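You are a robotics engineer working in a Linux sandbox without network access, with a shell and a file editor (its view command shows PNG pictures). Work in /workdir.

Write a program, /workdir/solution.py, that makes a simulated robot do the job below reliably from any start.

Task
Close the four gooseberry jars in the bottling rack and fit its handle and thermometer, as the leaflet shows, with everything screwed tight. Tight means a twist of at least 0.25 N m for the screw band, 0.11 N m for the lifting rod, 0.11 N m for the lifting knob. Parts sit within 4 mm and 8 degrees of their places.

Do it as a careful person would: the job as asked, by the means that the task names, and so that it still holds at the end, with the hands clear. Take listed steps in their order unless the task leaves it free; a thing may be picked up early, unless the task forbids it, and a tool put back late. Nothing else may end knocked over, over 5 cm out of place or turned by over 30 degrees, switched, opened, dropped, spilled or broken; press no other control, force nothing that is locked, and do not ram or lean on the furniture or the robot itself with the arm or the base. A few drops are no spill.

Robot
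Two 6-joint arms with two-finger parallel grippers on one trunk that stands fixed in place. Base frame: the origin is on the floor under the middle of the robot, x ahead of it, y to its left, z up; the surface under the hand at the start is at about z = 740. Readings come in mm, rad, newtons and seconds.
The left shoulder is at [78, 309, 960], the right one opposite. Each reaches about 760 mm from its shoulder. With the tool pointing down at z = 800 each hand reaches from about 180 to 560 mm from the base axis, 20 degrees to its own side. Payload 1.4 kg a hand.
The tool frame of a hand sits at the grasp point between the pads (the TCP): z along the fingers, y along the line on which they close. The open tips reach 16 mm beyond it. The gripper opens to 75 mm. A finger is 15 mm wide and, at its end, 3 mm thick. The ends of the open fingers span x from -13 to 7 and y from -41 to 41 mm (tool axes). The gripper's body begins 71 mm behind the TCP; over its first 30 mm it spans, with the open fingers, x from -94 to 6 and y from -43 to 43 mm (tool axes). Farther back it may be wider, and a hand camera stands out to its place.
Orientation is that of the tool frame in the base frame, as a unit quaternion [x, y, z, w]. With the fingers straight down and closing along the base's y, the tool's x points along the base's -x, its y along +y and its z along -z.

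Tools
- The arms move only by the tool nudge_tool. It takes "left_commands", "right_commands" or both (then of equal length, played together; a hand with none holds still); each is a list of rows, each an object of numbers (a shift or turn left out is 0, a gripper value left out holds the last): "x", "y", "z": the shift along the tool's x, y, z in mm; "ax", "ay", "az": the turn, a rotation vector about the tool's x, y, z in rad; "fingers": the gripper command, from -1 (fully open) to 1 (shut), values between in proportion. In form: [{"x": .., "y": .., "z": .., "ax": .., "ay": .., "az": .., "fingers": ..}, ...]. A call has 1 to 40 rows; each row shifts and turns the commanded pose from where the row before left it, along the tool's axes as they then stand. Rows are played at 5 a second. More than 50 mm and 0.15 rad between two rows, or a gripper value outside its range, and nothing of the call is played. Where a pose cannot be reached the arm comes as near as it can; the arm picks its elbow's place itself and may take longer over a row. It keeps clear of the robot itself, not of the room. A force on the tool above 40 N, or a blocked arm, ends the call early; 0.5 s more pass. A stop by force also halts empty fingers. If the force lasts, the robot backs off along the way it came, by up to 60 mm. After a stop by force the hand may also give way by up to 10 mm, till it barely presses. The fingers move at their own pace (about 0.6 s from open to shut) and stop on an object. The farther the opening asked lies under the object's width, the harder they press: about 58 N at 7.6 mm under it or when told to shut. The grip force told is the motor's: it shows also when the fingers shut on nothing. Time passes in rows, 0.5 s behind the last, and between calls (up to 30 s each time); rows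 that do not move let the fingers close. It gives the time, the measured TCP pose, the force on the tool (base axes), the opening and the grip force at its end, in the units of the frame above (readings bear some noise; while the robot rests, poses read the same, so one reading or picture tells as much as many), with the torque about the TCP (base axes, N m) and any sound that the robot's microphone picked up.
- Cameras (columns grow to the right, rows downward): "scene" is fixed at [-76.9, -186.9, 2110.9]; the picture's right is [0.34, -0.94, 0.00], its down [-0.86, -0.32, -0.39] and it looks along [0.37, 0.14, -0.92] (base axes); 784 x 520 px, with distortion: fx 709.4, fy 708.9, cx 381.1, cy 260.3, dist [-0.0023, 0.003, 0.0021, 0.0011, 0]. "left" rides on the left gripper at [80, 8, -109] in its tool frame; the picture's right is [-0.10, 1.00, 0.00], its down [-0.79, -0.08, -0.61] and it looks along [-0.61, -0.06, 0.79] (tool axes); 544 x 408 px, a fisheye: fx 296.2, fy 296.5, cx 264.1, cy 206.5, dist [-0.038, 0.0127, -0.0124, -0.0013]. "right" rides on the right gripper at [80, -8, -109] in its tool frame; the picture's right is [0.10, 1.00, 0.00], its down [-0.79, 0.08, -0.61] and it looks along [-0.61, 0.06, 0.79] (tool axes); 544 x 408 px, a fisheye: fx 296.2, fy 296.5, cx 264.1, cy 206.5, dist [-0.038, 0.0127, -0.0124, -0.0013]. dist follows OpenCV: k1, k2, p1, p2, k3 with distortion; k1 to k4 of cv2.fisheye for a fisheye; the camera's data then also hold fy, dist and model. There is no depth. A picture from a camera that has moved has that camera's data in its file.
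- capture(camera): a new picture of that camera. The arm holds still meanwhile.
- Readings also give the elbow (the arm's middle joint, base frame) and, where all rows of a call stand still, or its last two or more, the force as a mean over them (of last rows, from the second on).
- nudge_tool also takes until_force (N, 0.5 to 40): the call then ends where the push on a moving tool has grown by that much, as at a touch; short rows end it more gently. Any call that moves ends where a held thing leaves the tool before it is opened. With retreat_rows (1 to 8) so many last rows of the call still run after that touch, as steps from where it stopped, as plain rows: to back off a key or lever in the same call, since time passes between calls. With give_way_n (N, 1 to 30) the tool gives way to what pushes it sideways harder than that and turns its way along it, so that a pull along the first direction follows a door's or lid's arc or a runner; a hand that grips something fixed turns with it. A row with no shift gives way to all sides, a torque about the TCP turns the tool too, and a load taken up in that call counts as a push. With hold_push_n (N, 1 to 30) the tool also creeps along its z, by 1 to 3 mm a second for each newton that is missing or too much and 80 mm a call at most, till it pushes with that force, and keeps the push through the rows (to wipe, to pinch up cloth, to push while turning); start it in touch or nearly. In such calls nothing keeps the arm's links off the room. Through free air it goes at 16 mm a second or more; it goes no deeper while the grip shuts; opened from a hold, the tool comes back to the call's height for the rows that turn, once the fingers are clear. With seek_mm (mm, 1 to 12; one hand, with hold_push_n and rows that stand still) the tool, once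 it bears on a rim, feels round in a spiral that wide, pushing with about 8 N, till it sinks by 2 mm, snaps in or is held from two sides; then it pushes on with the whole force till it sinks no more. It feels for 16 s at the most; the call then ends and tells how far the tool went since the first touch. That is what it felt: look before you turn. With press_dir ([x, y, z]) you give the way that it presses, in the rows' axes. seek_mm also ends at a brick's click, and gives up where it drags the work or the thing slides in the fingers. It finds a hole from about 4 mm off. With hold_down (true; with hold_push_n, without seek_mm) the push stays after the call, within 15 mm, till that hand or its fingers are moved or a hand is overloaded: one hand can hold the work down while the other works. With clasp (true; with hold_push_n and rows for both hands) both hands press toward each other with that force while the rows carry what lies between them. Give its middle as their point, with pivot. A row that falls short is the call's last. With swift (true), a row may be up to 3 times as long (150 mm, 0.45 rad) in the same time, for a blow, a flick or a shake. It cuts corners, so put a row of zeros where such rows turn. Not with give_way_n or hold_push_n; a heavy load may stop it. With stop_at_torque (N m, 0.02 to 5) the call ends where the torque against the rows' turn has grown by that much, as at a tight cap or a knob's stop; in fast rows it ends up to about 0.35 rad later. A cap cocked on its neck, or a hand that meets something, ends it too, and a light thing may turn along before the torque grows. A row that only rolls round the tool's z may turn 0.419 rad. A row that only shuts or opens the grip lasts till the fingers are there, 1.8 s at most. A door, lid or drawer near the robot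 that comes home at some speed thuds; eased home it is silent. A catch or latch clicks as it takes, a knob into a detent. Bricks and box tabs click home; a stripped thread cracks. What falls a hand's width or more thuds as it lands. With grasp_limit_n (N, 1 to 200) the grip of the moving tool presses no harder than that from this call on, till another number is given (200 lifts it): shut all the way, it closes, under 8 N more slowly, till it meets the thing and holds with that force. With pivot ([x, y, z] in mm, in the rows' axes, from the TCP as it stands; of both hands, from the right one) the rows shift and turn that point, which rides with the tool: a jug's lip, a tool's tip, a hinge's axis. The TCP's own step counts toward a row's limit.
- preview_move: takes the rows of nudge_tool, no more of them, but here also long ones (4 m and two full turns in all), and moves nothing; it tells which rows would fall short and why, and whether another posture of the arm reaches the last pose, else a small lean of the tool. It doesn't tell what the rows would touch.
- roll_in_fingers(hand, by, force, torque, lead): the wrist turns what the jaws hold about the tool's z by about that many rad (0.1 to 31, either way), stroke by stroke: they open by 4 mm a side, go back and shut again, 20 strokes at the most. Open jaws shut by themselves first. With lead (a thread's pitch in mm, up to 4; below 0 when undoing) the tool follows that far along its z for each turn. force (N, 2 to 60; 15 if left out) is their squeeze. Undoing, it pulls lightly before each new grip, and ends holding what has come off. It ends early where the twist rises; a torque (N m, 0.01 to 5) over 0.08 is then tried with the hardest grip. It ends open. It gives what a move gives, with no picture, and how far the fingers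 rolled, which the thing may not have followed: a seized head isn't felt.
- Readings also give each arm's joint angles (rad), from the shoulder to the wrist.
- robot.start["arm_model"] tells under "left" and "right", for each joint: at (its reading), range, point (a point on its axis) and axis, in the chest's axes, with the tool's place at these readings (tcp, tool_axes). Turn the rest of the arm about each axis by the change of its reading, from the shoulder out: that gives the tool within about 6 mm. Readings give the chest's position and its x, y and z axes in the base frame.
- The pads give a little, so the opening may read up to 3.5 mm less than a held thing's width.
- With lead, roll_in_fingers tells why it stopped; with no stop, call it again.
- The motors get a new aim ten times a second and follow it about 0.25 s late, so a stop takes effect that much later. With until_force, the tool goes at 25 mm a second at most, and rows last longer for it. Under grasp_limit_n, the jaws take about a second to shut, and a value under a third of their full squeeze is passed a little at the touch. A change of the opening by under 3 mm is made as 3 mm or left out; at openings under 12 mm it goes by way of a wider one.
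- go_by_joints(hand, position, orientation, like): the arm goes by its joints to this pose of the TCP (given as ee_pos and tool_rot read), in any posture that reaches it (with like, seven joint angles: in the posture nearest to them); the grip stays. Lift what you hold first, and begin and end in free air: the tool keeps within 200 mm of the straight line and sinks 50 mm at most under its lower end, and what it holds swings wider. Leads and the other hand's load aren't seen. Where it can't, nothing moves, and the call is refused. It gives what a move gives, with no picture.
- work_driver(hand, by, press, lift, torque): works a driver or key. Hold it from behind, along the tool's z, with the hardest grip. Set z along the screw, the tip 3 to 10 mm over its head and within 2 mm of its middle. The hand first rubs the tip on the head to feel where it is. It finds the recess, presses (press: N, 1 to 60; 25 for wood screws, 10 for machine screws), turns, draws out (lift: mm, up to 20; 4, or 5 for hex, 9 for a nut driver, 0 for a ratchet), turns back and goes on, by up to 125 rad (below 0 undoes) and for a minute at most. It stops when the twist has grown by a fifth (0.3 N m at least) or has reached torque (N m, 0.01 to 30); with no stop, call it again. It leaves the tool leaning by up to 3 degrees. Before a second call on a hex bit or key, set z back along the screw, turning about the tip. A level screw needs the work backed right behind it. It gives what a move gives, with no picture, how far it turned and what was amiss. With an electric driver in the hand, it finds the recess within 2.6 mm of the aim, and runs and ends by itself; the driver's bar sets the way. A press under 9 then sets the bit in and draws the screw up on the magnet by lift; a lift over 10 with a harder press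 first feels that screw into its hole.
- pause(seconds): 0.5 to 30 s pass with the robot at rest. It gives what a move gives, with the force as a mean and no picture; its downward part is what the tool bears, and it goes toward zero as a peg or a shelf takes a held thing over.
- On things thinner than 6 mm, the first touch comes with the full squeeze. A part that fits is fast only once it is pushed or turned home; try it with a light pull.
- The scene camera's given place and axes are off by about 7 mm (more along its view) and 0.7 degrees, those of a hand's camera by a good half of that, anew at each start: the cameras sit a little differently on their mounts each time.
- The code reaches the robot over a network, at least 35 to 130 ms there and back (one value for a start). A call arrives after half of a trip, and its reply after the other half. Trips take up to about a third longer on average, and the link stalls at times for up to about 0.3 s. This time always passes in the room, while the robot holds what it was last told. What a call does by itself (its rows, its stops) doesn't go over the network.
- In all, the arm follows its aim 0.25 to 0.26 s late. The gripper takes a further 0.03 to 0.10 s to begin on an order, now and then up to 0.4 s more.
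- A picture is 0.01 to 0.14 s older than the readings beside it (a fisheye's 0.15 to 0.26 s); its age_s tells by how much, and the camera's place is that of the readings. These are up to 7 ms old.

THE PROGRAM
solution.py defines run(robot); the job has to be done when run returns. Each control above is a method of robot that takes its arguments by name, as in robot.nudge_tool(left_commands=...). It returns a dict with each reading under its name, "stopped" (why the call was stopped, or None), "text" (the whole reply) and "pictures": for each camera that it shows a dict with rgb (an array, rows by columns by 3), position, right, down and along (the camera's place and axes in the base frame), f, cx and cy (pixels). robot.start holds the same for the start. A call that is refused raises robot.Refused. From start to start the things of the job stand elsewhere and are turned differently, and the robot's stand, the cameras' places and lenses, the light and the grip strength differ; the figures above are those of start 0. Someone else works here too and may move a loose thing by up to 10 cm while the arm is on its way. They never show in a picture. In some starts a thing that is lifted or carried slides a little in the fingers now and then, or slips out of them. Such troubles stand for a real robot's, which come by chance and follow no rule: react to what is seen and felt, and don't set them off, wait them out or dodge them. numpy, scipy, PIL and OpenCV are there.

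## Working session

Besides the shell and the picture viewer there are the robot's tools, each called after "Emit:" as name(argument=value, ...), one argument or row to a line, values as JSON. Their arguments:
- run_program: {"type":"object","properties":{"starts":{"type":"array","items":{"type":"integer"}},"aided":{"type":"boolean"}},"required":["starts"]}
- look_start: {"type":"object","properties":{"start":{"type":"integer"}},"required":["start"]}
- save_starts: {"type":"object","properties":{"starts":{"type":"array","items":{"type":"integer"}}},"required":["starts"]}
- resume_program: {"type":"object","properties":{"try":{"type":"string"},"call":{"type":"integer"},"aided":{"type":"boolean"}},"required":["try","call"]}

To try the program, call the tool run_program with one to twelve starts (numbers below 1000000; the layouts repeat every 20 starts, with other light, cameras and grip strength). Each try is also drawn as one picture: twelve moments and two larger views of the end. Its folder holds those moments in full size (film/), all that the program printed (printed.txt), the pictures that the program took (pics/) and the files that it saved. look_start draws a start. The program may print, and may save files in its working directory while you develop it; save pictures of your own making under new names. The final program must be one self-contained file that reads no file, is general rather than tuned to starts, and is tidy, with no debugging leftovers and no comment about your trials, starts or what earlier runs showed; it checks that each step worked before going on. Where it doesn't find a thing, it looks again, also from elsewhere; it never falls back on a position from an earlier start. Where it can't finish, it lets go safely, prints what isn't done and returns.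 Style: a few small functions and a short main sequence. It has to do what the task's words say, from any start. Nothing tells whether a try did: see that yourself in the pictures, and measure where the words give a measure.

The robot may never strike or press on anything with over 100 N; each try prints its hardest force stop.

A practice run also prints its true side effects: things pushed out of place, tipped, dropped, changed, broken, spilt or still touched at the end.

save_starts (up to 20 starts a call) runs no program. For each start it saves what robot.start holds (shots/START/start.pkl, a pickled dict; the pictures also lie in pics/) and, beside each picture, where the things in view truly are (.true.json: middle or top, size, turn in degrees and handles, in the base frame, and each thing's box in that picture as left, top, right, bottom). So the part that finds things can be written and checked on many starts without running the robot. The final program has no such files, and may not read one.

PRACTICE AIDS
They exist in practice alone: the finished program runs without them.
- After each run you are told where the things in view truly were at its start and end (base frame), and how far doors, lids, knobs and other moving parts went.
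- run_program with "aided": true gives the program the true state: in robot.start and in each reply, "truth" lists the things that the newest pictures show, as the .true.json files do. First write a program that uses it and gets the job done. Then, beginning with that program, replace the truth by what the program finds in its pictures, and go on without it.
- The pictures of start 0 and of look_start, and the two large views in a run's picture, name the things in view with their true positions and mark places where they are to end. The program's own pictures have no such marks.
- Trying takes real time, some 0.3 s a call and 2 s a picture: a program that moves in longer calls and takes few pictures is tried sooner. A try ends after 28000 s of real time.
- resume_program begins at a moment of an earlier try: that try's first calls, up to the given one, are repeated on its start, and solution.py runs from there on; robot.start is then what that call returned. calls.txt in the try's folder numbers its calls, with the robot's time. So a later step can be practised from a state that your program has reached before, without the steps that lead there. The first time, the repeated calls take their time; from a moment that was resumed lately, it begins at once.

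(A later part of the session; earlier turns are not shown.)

```bash
cd /workdir; cat src/i_work.py
```

```text
# ---------------------------------------------------------------- handling the parts

class Fitting:
    """How a part goes on its base: the height of its foot when let go, how far it sinks in on the way there,
    how much farther it is screwed, by about what angle, and the twist at which the screwing ends."""

    def __init__(self, base, height, depth, thread=0, angle=0, twist=0):
        self.base, self.height, self.depth, self.thread, self.angle, self.twist = base, height, depth, thread, angle, twist


FITTINGS = {JAR: Fitting(POCKET, 8, 20), RING: Fitting(JAR, 70, 3), LID: Fitting(RING, -5, 8),
            BAND: Fitting(RING, -6, 12, 6, 555, 0.35), THERMOMETER: Fitting(TUBE, 8, 42),
            ROD: Fitting(STUD, 27, 6, 7.5, 2150, 0.2), KNOB: Fitting(ROD, 116.5, 4.5, 7.5, 2150, 0.2)}
TRIES = [(0, 0), (1.5, 0), (-1.5, 0), (3, 0), (-3, 0), (0, 1.5), (0, -1.5), (1.8, 1.8), (-1.8, -1.8), (1.8, -1.8), (-1.8, 1.8),
         (4.5, 0), (-4.5, 0), (0, 3), (0, -3)]
ASIDE = (0, 4)


class Misfit(Trouble):
    """A part seems to be in its seat, but has to be put in anew."""


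class Seat:
    """The place where a part belongs, the correction to it as the hand's camera saw it, and how far the part has been screwed."""

    def __init__(self, kind, base):
        self.kind, self.base, self.fitting = kind, base, FITTINGS[kind]
        self.shift, self.turned = np.zeros(3), 0

    @property
    def home(self):
        return self.base.pose @ frame((self.fitting.height - self.fitting.thread) * UP)

    @property
    def pose(self):
        return shifted(self.home, self.shift + self.fitting.thread * UP)

    def has(self, thing):
        miss = thing.place - Thing(self.kind, self.home).place
        near = np.hypot(*miss[:2]) < (5 if self.kind is RING else 9) and -5 < miss[2] < 4.5 + self.fitting.thread
        return near and lean(thing.pose) < 8 and not thing.misfit


def hover(thing, hold):
    """How far over a grasp the fingertips are clear of the part."""
    return max(thing.top - carry(thing.pose, hold.height * UP)[2] + 15, 25)


def approach(arm, goal):
    """Bring the open fingers down round a part; where they meet something just short of it, they do not lean on that."""
    sag = arm.sag
    arm.glide(over(goal, 19), step=12)
    arm.lower(over(goal, [12, 5.5, 0]))
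    arm.settle(goal, 1.2, 3)
    if np.linalg.norm(gap(arm.pose, goal)[:3]) > 2.5 and np.linalg.norm(arm.force) > 10:
        arm.sag = sag
        arm.follow([arm.pose], rest=1)


def reach_for(scene, arm, thing, hold, grasp, views):
    """Go over a part, make sure that it is still there, and lower the fingers round it."""
    scene.park(but=arm)
    travel(scene, arm, over(thing.pose @ grasp, hover(thing, hold)), width=hold.opening, rest=1)
    views = [view for view in views if view.chain is arm.chain] + [arm.look()]
    spread = STANDING if lean(thing.pose) < 0.1 else [2] * 6
    if refine(views, thing, spread) < 0.1:
        thing.pose = best_shift(views + views[-1:], thing.kind, thing.pose, SHIFTS)[1]
        refine(views + views[-1:], thing, spread)
    if refine(views[-1:], thing, [0.7, 0.7, 0.4, 0.01, 0.01, 0.01]) < 0.01:
        raise Trouble(f"the {thing.kind.name} is no longer under the hand")
    goal = thing.pose @ grasp
    approach(arm, over(goal, 3) if hold is WALL else goal)
    if hold is WALL:
        arm.glide(over(goal, -2), step=4)


def take(scene, leg, thing, views):
    arm, hold = leg.arm, leg.hold
    arm.tried.append(thing.pose @ leg.grasp)
    reach_for(scene, arm, thing, hold, leg.grasp, views)
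    arm.grip(0, grasp_limit_n=hold.force)
    held = centred(inverse(arm.pose) @ thing.pose, hold)
    if hold in SCOOPS:
        arm.glide(shifted(arm.pose, 14 * UP), step=4, rest=2)
    if abs(arm.width - hold.width) > 2.5:
        let_go(arm, hold)
        raise Trouble(f"the fingers did not get the {thing.kind.name}")
    arm.load, arm.hold, arm.held, arm.clamped, arm.unsure = thing, hold, held, arm.width, True
    thing.doubts = thing.troubles = 0
    check_load(arm, 0)
    arm.glide(over(arm.pose, 40 if thing.kind is THERMOMETER else 14), step=8)
    arm.glide(reachable(arm, shifted(arm.pose, 12 * UP)), rest=1)
    arm.check_grip()
    arm.tried.pop()


def let_go(arm, hold):
    """Open the fingers and draw them up clear of the part."""
    arm.follow([arm.pose], width=hold.release, rest=2, grasp_limit_n=200)
    arm.load = None
    arm.glide(over(arm.pose, 12), step=8)
    arm.glide(reachable(arm, over(arm.pose, 35), min(arm.angles[2] + 0.05, BENT)), step=15, width=OPEN if hold is WALL else None, rest=1)


def carry_over(scene, arm, end, height, rise):
    """Bring the held part to that height over a pose; returns how it is to be turned there, and a view from there."""
    spins = frame(axes=np.array([spin(yaw) for yaw in arm.hold.yaws]))
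    goals = end @ spins @ inverse(arm.held)
    things = scene.around(Thing(arm.load.kind, end), arm.load)
    costs = [strain(arm, goals, hand_shape(arm.hold.opening), things, height) for height in (rise, 0)]
    costs = np.minimum(costs[0], costs[1] + TIGHT / 2)
    if costs.min() == np.inf:
        raise Trouble(f"the {arm.load.kind.name} cannot be put down as it is held")
    travel(scene, arm, shifted(goals[costs.argmin()], height * UP), rest=1)
    return spins[costs.argmin()], check_load(arm)


def press(arm, goal, height):
    """Lower the hand softly toward a height over a goal; returns the height that it has got to."""
    arm.glide(shifted(goal, height * UP), step=4, rest=1)
    return arm.pose[2, 3] - goal[2, 3]


def aims(arm, goal, rim, offsets):
    """Goals a little to the side of one; for each in turn the part is lifted and brought to just over the rim."""
    for count, offset in enumerate(offsets):
        aim = shifted(goal, spin(heading(goal)) @ [*offset, 0])
        arm.glide(shifted(aim, (rim + (11 if count else 17)) * UP), step=12, rest=1)
        arm.lower(shifted(aim, np.outer(rim + np.array([4] if count else [10, 4]), UP)))
        yield aim
        arm.glide(shifted(arm.pose, (aim[2, 3] + rim + 5 - arm.pose[2, 3]) * UP), step=8)
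        arm.check_grip()
    raise Blocked(f"the {arm.load.kind.name} does not go in")


def push_home(arm, goal, depth):
    """Lower a part into its seat; where it stops on the rim, try a little to the side."""
    entered = max(depth - 4, 0.75 * depth)
    for count, aim in enumerate(aims(arm, goal, depth, TRIES)):
        height = press(arm, aim, max(depth - 8, -3))
        if height < entered:
            height = press(arm, aim, -3)
        if 2 < height < entered:
            height = press(arm, aim, -7)
        if height < (2.6 + 0.3 * count if arm.load.kind is BAND else depth / 2):
            return


def touch(arm, goal, start):
    """Lower the hand in small steps till it stops sinking; returns its height over a goal."""
    height = np.inf
    for aim in np.arange(start, -12, -2.5):
        last, height = height, press(arm, goal, aim)
        if height > max(last - 1, aim + 4):
            break
    return height


def wiggle(arm, goal, height):
    """Press toward a height while the hand circles a little; returns the height that it has got to."""
    arm.follow(shifted(goal, np.vstack([2.5 * compass(8), 3.5 * compass(8), 0 * UP]) + height * UP), rest=1)
    return arm.pose[2, 3] - goal[2, 3]


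def feel_home(arm, goal, depth):
    """Set a part on a stud: it is on where it stops by about a depth lower than on the stud's top, which is felt first."""
    top = -np.inf
    for aim in aims(arm, goal, depth + 2, [ASIDE, *TRIES, ASIDE, (0, 0)]):
        height = touch(arm, aim, depth + 3)
        top = max(top, height)
        if height < top - 1.2:
            height = press(arm, aim, top - depth - 8)
        if top - depth + 0.5 < height < top - 1.2:
            height = wiggle(arm, aim, top - depth - 4)
        if height < max(top - depth - 4.5, -9.5):
            arm.glide(shifted(arm.pose, 25 * UP), step=8)
            raise Blocked(f"the {arm.load.kind.name} has gone down beside the stud")
        if height < top - depth + 1:
            return


def put_in(scene, arm, seat):
    thing, depth = arm.load, seat.fitting.depth
    height = max(depth + 32, max(other.top for other in scene.fixed if other.kind in (POCKET, JAR, LID)) + 12 - seat.pose[2, 3])
    turned, view = carry_over(scene, arm, seat.pose, height, depth + 8)
    if rack_moved(scene, view):
        find_rack(scene, arm)
        turned, view = carry_over(scene, arm, seat.pose, height, depth + 8)
    aim_at(scene, view, seat)
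    goal = seat.pose @ turned @ inverse(arm.held)
    if thing.kind is RING:
        goal = shifted(goal, -0.7 * goal[:3, 1])  # the side away from the fingers has to drop past the lip by itself
        arm.glide(shifted(goal, 20 * UP), step=12, rest=1)
        arm.lower(shifted(goal, np.outer([13, 7], UP)))
        press(arm, goal, 0)
    else:
        (feel_home if thing.kind in (ROD, KNOB) else push_home)(arm, goal, depth)
    arm.check_grip()
    thing.pose, thing.misfit, seat.turned = seat.pose, False, 0
    let_go(arm, arm.hold)


def put_down(scene, arm, end):
    """Lower the held part till it rests on the table or on a board, and let go."""
    thing = arm.load
    goal = end @ carry_over(scene, arm, end, 30, 25)[0] @ inverse(arm.held)
    scene.blocked.append(end[:3, 3])
    arm.lower(shifted(goal, np.outer([18, 7], UP)))
    scene.blocked.pop()
    for height in (-5, -10, -15):
        if press(arm, goal, height) > height + 3:
            break
    thing.pose = arm.pose @ arm.held
    let_go(arm, arm.hold)


def widest_stroke(scene, thing, hold, pose):
    """An arm and its tool poses for a long, easy, clockwise turn about a part."""
    best = (np.inf,)
    for arm in scene.arms:
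        costs = worst = strains(scene, arm, hold, pose, thing, 12)
        for count in range(2, 26):
            worst = np.maximum(worst, np.roll(costs, count - 1, 1))
            pitch, first = np.unravel_index(worst.argmin(), worst.shape)
            if worst.min() + 40 / count < best[0]:
                best = worst.min() + 40 / count, arm, pose @ hold.grasps[pitch, first - np.arange(count)]
    if best[0] == np.inf:
        raise Trouble(f"no hand can turn the {thing.kind.name}")
    return best[1:]


def reach_round(scene, thing, hold, pose):
    """Lower the open fingers of either hand round a seated part that is to end at a pose; returns the arm and its stroke."""
    arm, poses = widest_stroke(scene, thing, hold, pose)
    scene.park(but=arm)
    travel(scene, arm, over(poses[0], hover(thing, hold) + (thing.pose - pose)[2, 3]), width=hold.opening, rest=1)
    check_seated(arm, thing)
    approach(arm, poses[0])
    return arm, poses


def centre_ring(scene, thing):
    """Close the fingers lightly round the jar's neck from two sides: that pushes the ring over the lip."""
    arm, poses = reach_round(scene, thing, NECK, thing.pose)
    arm.grip(0, grasp_limit_n=NECK.force)
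    arm.follow([arm.pose], width=NECK.opening, rest=1)
    arm.follow(poses[1:13], rest=1)
    arm.settle(poses[:13][-1], 1.5, 2)
    arm.grip(0)
    width = arm.width
    let_go(arm, NECK)
    if abs(width - NECK.width) > 2.5:
        raise Misfit("the ring does not go over the lip")
    check_seated(arm, thing, 0.36)


def stroke(arm, poses, hold, twist):
    """Grip, turn till the twist has grown by that much, and go back open; returns the angle turned and whether it has."""
    arm.settle(poses[0], 1.5, 2)
    arm.grip(0, grasp_limit_n=200)
    if abs(arm.width - hold.width) > 3.5:
        let_go(arm, hold)
        raise Trouble("the part to be screwed is not between the fingers")
    stopped = not arm.follow(shifted(poses[1:], (arm.pose[2, 3] - poses[0, 2, 3] - 2) * UP), stop_at_torque=twist)
    reached = np.argmin([np.linalg.norm(gap(arm.pose, pose)[3:]) for pose in poses])
    arm.follow([arm.pose], width=hold.opening - 4, rest=1)
    arm.follow(poses[reached::-1])
    return reached * hold.yaws[1], stopped


def tighten(scene, thing, seat):
    """Screw a part down till strokes in a row end at its twist: two, or where that comes early, more and a look at it."""
    hold, fitting = HOLDS[thing.kind][0], seat.fitting
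    end = shifted(seat.home, seat.shift)
    arm, poses = reach_round(scene, thing, hold, end)
    stops, early = 0, True
    while stops < (4 if early else 2) and (stops or seat.turned < fitting.angle + 900):
        angle, stopped = stroke(arm, poses, hold, fitting.twist)
        seat.turned += angle + 5 * (angle > 25)
        stops, early = stops + 1 if stopped and angle < 25 else int(stopped), seat.turned < 0.8 * fitting.angle
    thing.pose = end
    let_go(arm, hold)
    if not stops:
        raise Misfit(f"the {thing.kind.name} does not get tight")
    if early:
        check_seated(arm, thing)


def next_leg(scene, thing, seat):
    """The leg to a part's seat; where there is none, or where a ring is still on its puck, one to a place on the table."""
    onward = fitter(scene, thing, seat)
    leg, holds = onward(thing.pose), HOLDS[thing.kind]
    if thing.kind is RING and thing.pose[2, 3] > BOARD + 6 and not in_rack(scene.rack, thing.place):
        leg.cost, holds = np.inf, SCOOPS if lean(thing.pose) < 12 else holds
    elif thing.kind is RING:
        holds = [WALL]
    return leg if leg.cost < TIGHT else cheapest([leg] + relay_legs(scene, thing, holds, onward))


def bring(scene, thing, seats):
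    """Take a part one step nearer to the first of some seats; once it is in any of them, returns that one."""
    seat = seats[0]
    leg = next_leg(scene, thing, seat)
    views = inspect(scene, leg.arm if leg.cost < np.inf else scene.nearer_arm(thing.place), thing)
    for other in seats:
        if other.has(thing):
            thing.pose = other.pose
            return other
    leg = next_leg(scene, thing, seat)
    if leg.cost == np.inf:
        raise Trouble(f"no hand can take the {thing.kind.name}")
    take(scene, leg, thing, views)
    if not in_rack(scene.rack, leg.end[:3, 3]):
        put_down(scene, leg.arm, leg.end)
        return None
    try:
        put_in(scene, leg.arm, seat)
    except Blocked:
        leg.arm.unsure = True
        put_in(scene, leg.arm, seat)
    if thing.kind in (JAR, LID, THERMOMETER):
        check_seated(leg.arm, thing)
    return seat
```

```bash
cd /workdir; cat src/j_job.py
```

```text
# ---------------------------------------------------------------- the job

def search_again(scene):
    """Look over the whole table for the parts that are unaccounted for."""
    views = [view for arm in scene.arms for view in survey(scene, arm)]
    scene.loose = [thing for thing in scene.loose if likeness(nearest_views(views, thing.place, 4), thing.kind, thing.pose) > 0.03]
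    take_stock(scene, views)


def easiest(scene, seat):
    """The loose part that is best brought to a seat; one that lies in the rack or on its side comes first, while there is room."""
    if sum(thing.kind is seat.kind for thing in scene.things) < seat.kind.count:
        search_again(scene)
    things = [thing for thing in scene.loose if thing.kind is seat.kind]
    if not things:
        scene.ruled_out.clear()
        raise Trouble(f"no {seat.kind.name} is to be seen")
    fallen = [thing for thing in things if in_rack(scene.rack, thing.place)]
    return min(fallen or things, key=lambda thing: next_leg(scene, thing, seat).cost - TIGHT * (lean(thing.pose) > 45))


def note_slip(arm):
    """Where the fingers have closed farther, they may have caught the part by a thinner piece higher up."""
    if arm.clamped - arm.width > 3:
        for radius, bottom, top in arm.load.kind.bulk:
            if bottom > arm.hold.height and abs(2 * radius - arm.width) < 2.5:
                arm.held = arm.held @ frame((arm.hold.height - (bottom + top) / 2) * UP)
                break
    arm.clamped = arm.width


def free_hands(scene):
    """Put down what a hand still holds; what has slipped out lies somewhere under the hand."""
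    for arm in [arm for arm in scene.arms if arm.load]:
        kind = arm.load.kind
        arm.wait(1.5)
        note_slip(arm)
        if arm.width > 2.5:
            ends = [end for end, _ in rest_poses(kind, free_spots(scene, arm.load)[:6])]
            shape, spins = arm.shape(), frame(axes=np.array([spin(yaw) for yaw in arm.hold.yaws]))
            put_down(scene, arm, min(ends, key=lambda end: strain(arm, end @ spins @ inverse(arm.held), shape, [], 25).min()))
        else:
            pose = arm.pose @ arm.held
            arm.load.pose, arm.load = resting(kind, pose[:3, :3], carry(pose, kind.middle * UP), BOARD), None


def install(scene, seats):
    """Fetch a part, fit it in one of the open seats and screw it tight; what goes wrong is tried again."""
    thing, troubled = None, False
    for _ in range(20):
        try:
            if troubled:
                free_hands(scene)
                if thing and in_rack(scene.rack, thing.place):
                    find_rack(scene, scene.nearer_arm(thing.place))
            thing, troubled = thing or easiest(scene, seats[0]), False
            seat = bring(scene, thing, seats)
            if seat:
                if seat.fitting.twist:
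                    tighten(scene, thing, seat)
                elif thing.kind is RING:
                    centre_ring(scene, thing)
                scene.loose.remove(thing)
                scene.fixed.append(Thing(thing.kind, seat.home))
                seats.remove(seat)
                return
        except Trouble as trouble:
            print(f"Trying again: {trouble}.")
            troubled = True
            if isinstance(trouble, Misfit):
                thing.misfit = True
            if thing and not in_rack(scene.rack, thing.place) and all(arm.load is not thing for arm in scene.arms):
                thing.troubles += 1
            if isinstance(trouble, Missing) or thing and thing.troubles > 4:
                scene.loose.remove(thing)
                scene.ruled_out.append(thing)
                thing = None
    raise Trouble(f"a {seats[0].kind.name} could not be fitted")


def clear_away(scene):
    """Leave the hands empty and out of the way."""
    try:
        free_hands(scene)
        scene.park()
    except Trouble as trouble:
        print(f"The hands are not clear: {trouble}.")


def run(robot):
    scene = Scene(robot)
    try:
        get_bearings(scene)
        for kind in KINDS:
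            seats = [Seat(kind, base) for base in scene.fixed if base.kind is FITTINGS[kind].base]
            while seats:
                install(scene, seats)
        print("All done.")
    except (Trouble, robot.Refused) as trouble:
        lacking = {kind.name: kind.count - sum(thing.kind is kind for thing in scene.fixed) for kind in KINDS}
        print(f"Not finished: {trouble}. Still to be fitted:", ", ".join(f"{n} x {name}" for name, n in lacking.items() if n))
    clear_away(scene)
```

```bash
cd /workdir; cat src/g_plan.py src/h_look.py
```

```text
# ---------------------------------------------------------------- grasps and free ways

PAD = (1, 0, 11)
TIGHT = 30


class Hold:
    """A way to grip a part: the point of its axis at a height comes to lie at a point of the tool (pad).

    The fingers open to release when they let go; with a roll (degrees) one of them is lower than the other."""

    def __init__(self, height, width, force, opening, pitches=range(-20, 61, 5), pad=PAD, yaws=np.arange(0, 360, 7.5),
                 release=None, roll=0):
        self.height, self.width, self.force, self.opening, self.pad = height, width, force, opening, np.array(pad, float)
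        self.yaws, self.release = np.array(yaws), release or opening
        axes = np.array([[pointing(yaw, pitch) for yaw in self.yaws] for pitch in pitches]) @ turn([np.radians(roll), 0, 0])
        self.grasps = frame(height * UP - axes @ self.pad, axes)


# A ring is pinched by its wall. Its puck fills its hole, so there one fingertip goes under the overhang and lifts it.
WALL = Hold(0.5, 5.4, 10, 22, pad=(1.5, -19.3, 15), release=11)
SCOOPS = [Hold(0, 5.2, 10, 22, (-10, -5, 0, 5, 10), (1, -side * 11.3, 24), release=16, roll=side * 35) for side in (-1, 1)]
NECK = Hold(-8, 43.3, 10, 64)
HOLDS = {  # the first one serves to fit the part
    JAR: [Hold(33, 51.7, 30, 72, yaws=range(0, 360, 60)), Hold(60, 43.2, 200, 57, [*range(-70, 61, 10), 65]),
          Hold(24, 51.7, 200, 68, range(-130, 131, 10), yaws=range(0, 360, 60)),
          Hold(18, 59.5, 200, 72, range(-130, 131, 10), yaws=range(30, 360, 60))],
    RING: [WALL, *SCOOPS],
    LID: [Hold(18.5, 23.5, 20, 37)],
    BAND: [Hold(15, 51, 25, 70)],
    THERMOMETER: [Hold(131, 16.5, 30, 34), Hold(85, 12.6, 30, 30, range(-90, 91, 10))],
    ROD: [Hold(96, 19.5, 200, 38), Hold(60, 11.6, 30, 30, range(-90, 91, 10))],
    KNOB: [Hold(21, 36.7, 200, 56), Hold(7, 20.7, 30, 38, range(100, 261, 5))]}


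def off_body(points):
    """How far points are from the trunk and from the shoulders' columns."""
    x, y, z = np.moveaxis(points, -1, 0)
    return np.minimum(np.maximum(x - 170, z - 844), np.hypot(np.hypot(x - 60, np.abs(y) - 300), np.maximum(z - 912, 0)) - 95)


def clearance(poses, shape, things):
    """How far a shape (points in the tool's frame) keeps from things, boards and robot in each pose, up to 40 mm."""
    points = hand_points(poses, shape)
    gaps = np.minimum(points[..., 2] - np.where(shape[:, 2] > -5, TABLE - 6, BOARD), np.minimum(off_body(points), 40))
    for thing in things:
        hull = carry(thing.pose, thing.kind.hull)
        near = ((points > hull.min(0) - 40) & (points < hull.max(0) + 40)).all(-1)
        gaps[near] = np.minimum(gaps[near], thing.covers(points[near]) - 6 * thing.kind.slender)
    return (gaps - 3 * (shape[:, 2] < -30)).min(-1)


def strain(arm, poses, shape, things, rise=0, spare=12):
    """How awkward tool poses are: near the joints' ends, near things, or leaning; over TIGHT they may touch, at inf they will not do."""
    angles, room = arm.chain.readings_for(poses)
    room = np.minimum(room, arm.chain.readings_for(shifted(poses, rise * UP))[1] + 0.02) if rise else room
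    room = np.minimum(room, np.minimum((poses[..., 0, 3] - 205) / 100, 1.3 - arm.outward * angles[..., 0]))
    clear = np.full(room.shape, -9.0)
    clear[room > 0.03] = clearance(poses[room > 0.03], shape, things)
    cost = (6 * np.maximum(0.4 - room, 0) + 3 * np.maximum(1 - clear / spare, 0) ** 2 + 2 * np.arccos(-poses[..., 2, 2].clip(-1, 1)) ** 2
            + 0.3 * angles[..., 5] ** 2 + 0.5 * (angles[..., 4] - np.pi / 2) ** 2)
    return np.where(clear > spare / 6 - 6, cost + TIGHT * (clear < spare / 6) * (1 + spare / 30 - clear / 5), np.inf)


def reachable(arm, pose, elbow=0):
    """The pose, drawn in toward the shoulder as far as it has to be, or till the elbow is bent that much."""
    poses = shifted(pose, np.arange(0, 240, 3)[:, None] * unit((arm.chain.points[0] - pose[:3, 3]) * [1, 1, 0]))
    angles, room = arm.chain.readings_for(poses)
    return poses[np.argmax((room > 0.03) & (angles[:, 2] > elbow))]


def ascent(arm, posture, level):
    """Postures that lead from one up to a level, or as far as the arm gets."""
    start = arm.chain.true_tool(posture)
    poses = [reachable(arm, pose, min(posture[2] - 0.05, BENT)) for pose in line(start, over(start, level - start[2, 3]), 22)
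             if pose[2, 3] > start[2, 3] + 5]
    angles, room = arm.chain.readings_for(np.array([start, *poses]))
    return np.vstack([posture, angles[1:][np.minimum.accumulate(room[1:] > 0)]])


def ways(arm, goal):
    """Lists of postures that lead to a goal: the direct one, then ever higher ones."""
    end = arm.postures([goal])[0]
    yield arm.swing_path(arm.angles, end)
    for level in np.arange(min(arm.pose[2, 3], goal[2, 3]) + 25, TABLE + 330, 25):
        rise, fall = ascent(arm, arm.angles, level), ascent(arm, end, level)[::-1]
        yield np.vstack([rise[1:], arm.swing_path(rise[-1], fall[0]), fall[1:]])


def travel(scene, arm, goal, width=None, **options):
    """Take the hand and what it holds to a pose, by the lowest way that keeps clear."""
    shape = np.vstack([hand_shape(arm.width), arm.shape(width or OPEN)])
    things = [thing for thing in scene.things if thing is not arm.load]
    best = None
    for path in ways(arm, reachable(arm, goal)):
        steps = np.vstack([arm.angles, path])
        poses = arm.chain.true_tool(np.vstack([steps, (steps[1:] + steps[:-1]) / 2]))
        clear = clearance(poses, shape, things)
        needs = [clear[end] - 2 + 0.1 * np.linalg.norm(poses[:, :3, 3] - poses[end, :3, 3], axis=1) for end in (0, len(path))]
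        lack = (np.minimum(np.minimum(*needs), 22) - clear).max()
        best = min(best or (np.inf,), (lack, path), key=lambda way: way[0])
        if lack < 0:
            break
    arm.sag = arm.sag.clip(-0.03, 0.03)
    if not arm.follow_angles(best[1], width=width, **options):
        raise Trouble(f"the {arm.side} hand was stopped on its way")


class Leg:
    """An arm's best way to take a part from one pose to another in a hold."""

    def __init__(self, arm, hold, end, takes, puts):
        self.arm, self.hold, self.end = arm, hold, end
        costs = takes.min(1) + puts.min(1)
        self.cost, self.grasp = costs.min(), hold.grasps[costs.argmin(), takes[costs.argmin()].argmin()]


def cheapest(legs):
    return min(legs, key=lambda leg: leg.cost)


def strains(scene, arm, hold, pose, thing, rise):
    """The strain of each of a hold's grasps, with the part at a pose.

    Those that have failed there count more, and so do those on the low side of a ring that is askew."""
    poses = pose @ hold.grasps
    costs = strain(arm, poses, hand_shape(hold.opening), scene.around(Thing(thing.kind, pose), thing), rise)
    if hold is WALL and lean(pose) > 3:
        costs = costs + 3 * (1 - poses[..., 2, 1] / np.sin(np.radians(lean(pose))))
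    for failed in arm.tried:
        costs = costs + 2 * np.exp(-((poses - failed)[..., :3, :] ** 2 * [2, 2, 2, 0.002]).sum((-1, -2)))
    return costs


def fitter(scene, thing, seat):
    """A function that gives the best leg from any pose of a part to its seat."""
    hold, rise = HOLDS[thing.kind][0], seat.fitting.depth + 6
    puts = {arm: strains(scene, arm, hold, seat.pose, thing, rise) for arm in scene.arms}
    return lambda pose: cheapest(Leg(arm, hold, seat.pose, strains(scene, arm, hold, pose, thing, 0.7 * rise), puts[arm]) for arm in puts)


def free_spots(scene, thing):
    """Some plain places with room for a part, well apart from each other, those nearest to it first."""
    flats, plain = ([spot for spot in some if all(np.hypot(*(spot - other)[:2]) > 45 for other in scene.blocked)]
                    for some in (scene.flats, scene.spots))
    plain, spots = np.array(thing.kind.slender and flats or plain or scene.spots), []
    room = np.min([other.covers(plain + 10 * UP) for other in scene.things if other is not thing], 0)
    for spot in sorted(plain[room >= min(60, np.median(room))], key=lambda spot: np.linalg.norm(spot - thing.place)):
        if all(np.linalg.norm(spot - other) > 70 for other in spots):
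            spots.append(spot)
    return spots


def rest_poses(kind, spots):
    """Pairs of poses for a part at some spots, were they on a board: as it is let go, and as it settles."""
    return [[resting(kind, axes, spot + axes @ UP * (kind.middle - kind.length / 2), BOARD) for axes in pair]
            for spot in spots for leans in kind.rests.items() for pair in zip(*(attitudes(lean, 8) for lean in leans))]


def relay_legs(scene, thing, holds, onward):
    """First legs to places on the table; those cost less from which the part can be taken on to its seat."""
    takes = {(arm, hold): strains(scene, arm, hold, thing.pose, thing, 15) for arm in scene.arms for hold in holds}
    legs = []
    for end, settled in rest_poses(thing.kind, free_spots(scene, thing)[:10]):
        firsts = [Leg(arm, hold, end, costs, strains(scene, arm, hold, end, thing, 25)) for (arm, hold), costs in takes.items()
                  if costs.min() < np.inf]
        if firsts and cheapest(firsts).cost < np.inf:
            legs.append(cheapest(firsts))
            wobbly = thing.kind.slender and lean(end) < 45
            legs[-1].cost += min(onward(settled).cost, 2 * TIGHT) + np.linalg.norm(end[:3, 3] - thing.place) / 300 + 20 * wobbly
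    return legs


# ---------------------------------------------------------------- keeping track of things

class Missing(Trouble):
    """A part is not where it was thought to be."""


class Scene:
    """The arms, the rack, the loose parts, the things that stay where they are, and free spots on the table:
    those that look plain, and those known to be flat because a part stood level there."""

    def __init__(self, robot):
        self.arms = [Arm(robot, side) for side in ("left", "right")]
        self.rack = self.spots = self.flats = None
        self.loose, self.fixed, self.ruled_out, self.blocked = [], [], [], []

    @property
    def things(self):
        return self.loose + self.fixed

    def under(self, thing):
        """The fixed things on a part's axis."""
        return [other for other in self.fixed if np.hypot(*(other.place - thing.place)[:2]) < 9]

    def around(self, thing, *spared):
        return [other for other in self.things if other not in (*self.under(thing), thing, *spared)]

    def nearer_arm(self, place):
        return min(self.arms, key=lambda arm: np.linalg.norm(place - arm.chain.points[0]))

    def note_stand(self, thing):
        """Keep track of the puck or the holder that a part is on."""
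        stand, level = STANDS.get(thing.kind, (None, 0))
        if lean(thing.pose) < 3 and abs(thing.pose[2, 3] - level) < 3:
            others = [other for other in self.fixed if other.kind is not stand or np.hypot(*(other.place - thing.place)[:2]) > 35]
            self.fixed = others + [Thing(stand, thing.pose)]

    def outline(self, eye):
        jars = [thing.place for thing in self.fixed if thing.kind is JAR]
        return rack_outline(eye, [np.argmin(np.linalg.norm(carry(self.rack, POCKETS) - jar, axis=1)) for jar in jars])

    def park(self, but=None):
        for arm in self.arms:
            pose = frame([230, arm.outward * 480, TABLE + 230], pointing(arm.outward * 20))
            if arm is not but and np.linalg.norm(gap(arm.pose, pose)) > 40:
                travel(self, arm, pose)


def survey(scene, arm):
    """Views of the arm's half of the table, from above all that stands on it."""
    side, views = arm.outward, []
    scene.park(but=arm)
    for reach, pitch, angle in [(375, 5, a) for a in (40, 13, -13, -40)] + [(260, -10, a) for a in (-48, -15, 20, 55)]:
        place = arm.chain.points[0] + spin(side * angle) @ [reach, 0, 0]
        poses = frame([*place[:2], TABLE + 235], np.array([pointing(0.8 * side * angle, pitch + more) for more in range(0, 21, 4)]))
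        travel(scene, arm, poses[np.argmax(arm.chain.readings_for(poses)[1] > 0.03)], width=OPEN, rest=1)
        views.append(arm.look())
    return views


def take_stock(scene, views):
    """Add the parts that are unaccounted for to the scene."""
    wanted = {kind: kind.count - sum(thing.kind is kind for thing in scene.things) for kind in KINDS}
    for thing in find_things(views, scene.rack, wanted, scene.things, scene.ruled_out):
        scene.loose.append(thing)
        scene.note_stand(thing)
    scene.spots = plain_spots(views)


def get_bearings(scene):
    """Calibrate both arms on the rack and find all the parts."""
    views, sightings = [], {}
    for arm in scene.arms:
        seen = survey(scene, arm)
        scene.rack = learn_arm(arm, seen, sightings)
        views += seen
    for view in views:
        view.place()
    scene.fixed = [Thing(kind, scene.rack @ frame(place))
                   for kind, place in [(POCKET, pocket) for pocket in POCKETS] + [(TUBE, SLEEVE), (STUD, 0 * UP)]]
    scene.fixed.append(find_leaflet(views))
    take_stock(scene, views)
    scene.flats = [thing.pose[:3, 3] for thing in scene.loose if thing.kind in (JAR, LID) and lean(thing.pose) < 0.1]


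def stations(scene, arm, place, distances=(185, 220, 270)):
    """Two poses from which the camera has a free view of a place, from near by and from different sides."""
    axes = np.array([pointing(bearing(arm, place) + yaw, pitch) for yaw in range(-60, 61, 15) for pitch in range(-10, 51, 10)])
    poses = np.concatenate([aimed(arm, place, axes, distance) for distance in distances])
    sights = (poses @ arm.chain.mount)[:, :3, 3] - place
    things = [thing for thing in scene.things if thing is not arm.load]
    costs = strain(arm, poses, arm.shape(), things, spare=40) + np.linalg.norm(sights, axis=1) / 40
    if costs.min() == np.inf:
        raise Trouble(f"the {arm.side} camera cannot be brought to look at {np.round(place)}")
    for thing in things:
        if np.hypot(*(thing.place - place)[:2]) > 20:
            costs += np.maximum(22 - thing.covers(place + sights[:, None] * np.linspace(0.2, 1, 12)[:, None]).min(1), 0) / 5
    apart = np.linalg.norm(unit(sights)[:, None] - unit(sights), axis=2)
    pair = np.unravel_index(np.argmin(costs[:, None] + costs + 12 * np.maximum(0.55 - apart, 0)), apart.shape)
    return sorted(poses[list(pair)], key=lambda pose: np.linalg.norm(gap(arm.pose, pose) * [1, 1, 1, 150, 150, 150]))


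def look_closely(scene, arm, place, *distances):
    views = []
    scene.park(but=arm)
    for pose in stations(scene, arm, place, *distances):
        travel(scene, arm, pose, width=None if arm.load else OPEN, rest=1)
        views.append(check_load(arm) if arm.load else arm.look())
    return views


def find_rack(scene, arm):
    """Look for the rack; where it has been moved, move all that is in it along."""
    found = []
    for view in look_closely(scene, arm, scene.rack[:3, 3], (300, 350, 400)):
        for guess in (scene.rack, frame(rack_guess(view)[1][:3, 3], scene.rack[:3, :3])):
            fit = spot_rack(view, guess, 30, range(-30, 31, 6), outline=scene.outline)
            place = view.ground(view.pixels(fit.pose[:3, 3]), TABLE)
            if fit.share > 0.55 and fit.count > 30:
                found.append((fit.count * unit(view.eye - place)[2], frame(place, spin(heading(fit.pose)))))
    if not found:
        raise Trouble("the rack is not to be seen")
    if all(np.linalg.norm(gap(scene.rack, pose) * [1, 1, 1, 90, 90, 90]) > 5 for _, pose in found):
        move = best_of(found)[1] @ inverse(scene.rack)
        for thing in scene.things:
            if in_rack(scene.rack, thing.place) and thing is not arm.load:
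                thing.pose = move @ thing.pose
        scene.rack = move @ scene.rack


def turn_to_flats(views, pose):
    """A jar's pose, turned about its axis to where its six sides show."""
    poses = [pose @ frame(axes=spin(yaw)) for yaw in range(-30, 30, 3)]
    return poses[np.argmax([np.max(slide(views, FLATS, pose)) for pose in poses])]


def refine(views, thing, spread):
    """Fit a part's pose to views; returns how well the last of them shows it."""
    thing.pose = fit_pose(views, thing.pose, thing.kind.outline, spread, (5, 4, 3, 2, 2), thing.kind.middle * UP).pose
    return likeness(views[-1:], thing.kind, thing.pose)


def least_score(scene, views, thing):
    """How plainly a part has to show; an empty stand is a little like the knob."""
    stands = STANDS.values() if thing.kind is KNOB else []
    rivals = [0.88 * best_match(views, stand, [frame([*thing.place[:2], level])])[0] for stand, level in stands]
    return max([0.235 if thing.kind is JAR or in_rack(scene.rack, thing.place) else 0.19] + rivals)


def inspect(scene, arm, thing):
    """Look at a loose part from near by and measure its pose; returns the views."""
    views = look_closely(scene, arm, thing.place)
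    poses = [thing.pose] + starts(thing.kind, thing.place, thing.pose[2, 3] if in_rack(scene.rack, thing.place) else TABLE + 8)
    if thing.kind.slender and lean(thing.pose) > 35:
        poses += [thing.pose @ frame(length * UP, turn([np.pi, 0, 0])) for length in thing.kind.length + np.array([-15, 15])]
    score, pose = best_match(views, thing.kind, poses)
    if score < least_score(scene, views, Thing(thing.kind, pose)):
        raise Missing(f"the {thing.kind.name} is not where it was")
    thing.pose = turn_to_flats(views, pose) if thing.kind is JAR and lean(pose) < 45 else pose
    scene.note_stand(thing)
    return views


def centred(held, hold):
    """A part's pose in the tool's frame after the fingers have closed on it."""
    grasp = inverse(min(hold.grasps.reshape(-1, 4, 4), key=lambda grasp: -np.trace(held[:3, :3] @ grasp[:3, :3])))
    tilt = np.arctan2(np.cross(grasp[:3, 2], held[:3, 2])[1], grasp[:3, 2] @ held[:3, 2])
    point = carry(held, hold.height * UP) * [1, 0, 1] + hold.pad * [0, 1, 0]
    return frame(point, turn([0, tilt, 0]) @ grasp[:3, :3]) @ frame(-hold.height * UP)


def seen_in_hand(arm, view, sinking):
    """The held part's pose in the tool's frame: it may have sunk or swung in the fingers, and a ring swings about its wall."""
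    own, kind = copy.copy(view), arm.load.kind
    own.pose = arm.chain.true_mount()
    if arm.hold is WALL:
        fits = [fit_pose([own], shifted(arm.held, [x, 0, 0]), kind.outline, [2, 0.7, 1.2, 4, 4, 0.4]) for x in range(-6, 7, 2)]
        return max(fits, key=lambda fit: fit.count).pose
    depths = np.arange(sinking + 1)
    shifts = -np.outer(depths, arm.pose[2, :3] * [1, 0, 1])
    pad = frame(carry(arm.held, arm.hold.height * UP))
    swings = np.arange(-8, 9, 2) if kind is ROD and arm.unsure else np.zeros(1)
    poses = [pad @ frame(axes=turn([0, np.radians(swing), 0])) @ inverse(pad) @ arm.held for swing in swings]
    scores = np.array([slide([own], kind, pose, shifts) for pose in poses]) - 0.004 * (depths + np.abs(swings)[:, None])
    start = shifted(poses[scores.max(1).argmax()], shifts[scores.max(0).argmax()])
    return fit_pose([own], start, kind.outline, [0.6, 0.3, 0.6, 0.4, 0.8, 0.4], (4, 3, 2, 2), arm.hold.height * UP).pose


def check_load(arm, sinking=12):
    """Feel whether the part is still in the fingers and see how far it has slid; returns the view, with the part masked."""
    thing, view = arm.load, arm.look()
    arm.check_grip()
    if thing.kind is not JAR:
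        arm.held = seen_in_hand(arm, view, sinking)
    thing.pose, arm.unsure = arm.pose @ arm.held, False
    hide(view, carry(thing.pose, thing.kind.hull), 2)
    return view


def rack_moved(scene, view):
    """Whether a view shows that the rack is not where it is thought to be."""
    fit = fit_pose([view], scene.rack, scene.outline, [2, 2, 0.7, 0.1, 0.1, 0.5], (5, 4, 3, 2, 2))
    return fit.share < 0.45 and fit.count > 25 * fit.share


def refit(views, thing, spread, reach=7):
    """The best fit of an upright part that may be some millimetres to a side."""
    guesses = thing.pose, best_shift(views, thing.kind, thing.pose, table_grid(1, 0, (0, 0), (reach, reach)).reshape(-1, 3))[1]
    fits = [fit_pose(views, pose, thing.kind.outline, spread, (5, 4, 3, 2, 2), thing.kind.middle * UP) for pose in guesses]
    return max(fits, key=lambda fit: fit.count)


def aim_at(scene, view, seat):
    """Correct a seat's pose by a view: the thing that the part goes on shows its direction best, and the rack its distance."""
    base, pivot = seat.base, carry(inverse(scene.rack), seat.home[:3, 3])
    fit = fit_pose([view], scene.rack, scene.outline, [3, 3, 2, 0.3, 0.3, 0.3], (6, 5, 4, 3, 2, 2), pivot)
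    seat.shift = (carry(fit.pose, pivot) - seat.home[:3, 3]) * (fit.share > 0.4)
    if base.kind in KINDS:
        doubt = 1 if base.kind is JAR else 2  # glass shows only faintly
        fit = refit([view], Thing(base.kind, shifted(base.pose, seat.shift)), [doubt] * 3 + [0.1] * 3, 7 * (doubt - 1))
        step, sight = (fit.pose - base.pose)[:3, 3] - seat.shift, unit(view.eye - seat.home[:3, 3])
        seat.shift += (step - sight * (step @ sight)) * (fit.share > 0.25)


def check_seated(arm, thing, least=0.24):
    """Look whether a part is where it was put; once more if it seems not, as the hand may still have been swaying.

    Less is asked of a part that was doubted before and then proved to be there."""
    for _ in range(2):
        views = [arm.look()]
        if plainness(views, thing.kind, refit(views, thing, [1.5, 1.5, 0.7, 1, 1, 1]).pose) > least * 0.85 ** thing.doubts:
            return
        arm.wait(1.5)
    thing.doubts += 1
    raise Trouble(f"the {thing.kind.name} does not seem to sit right")
```

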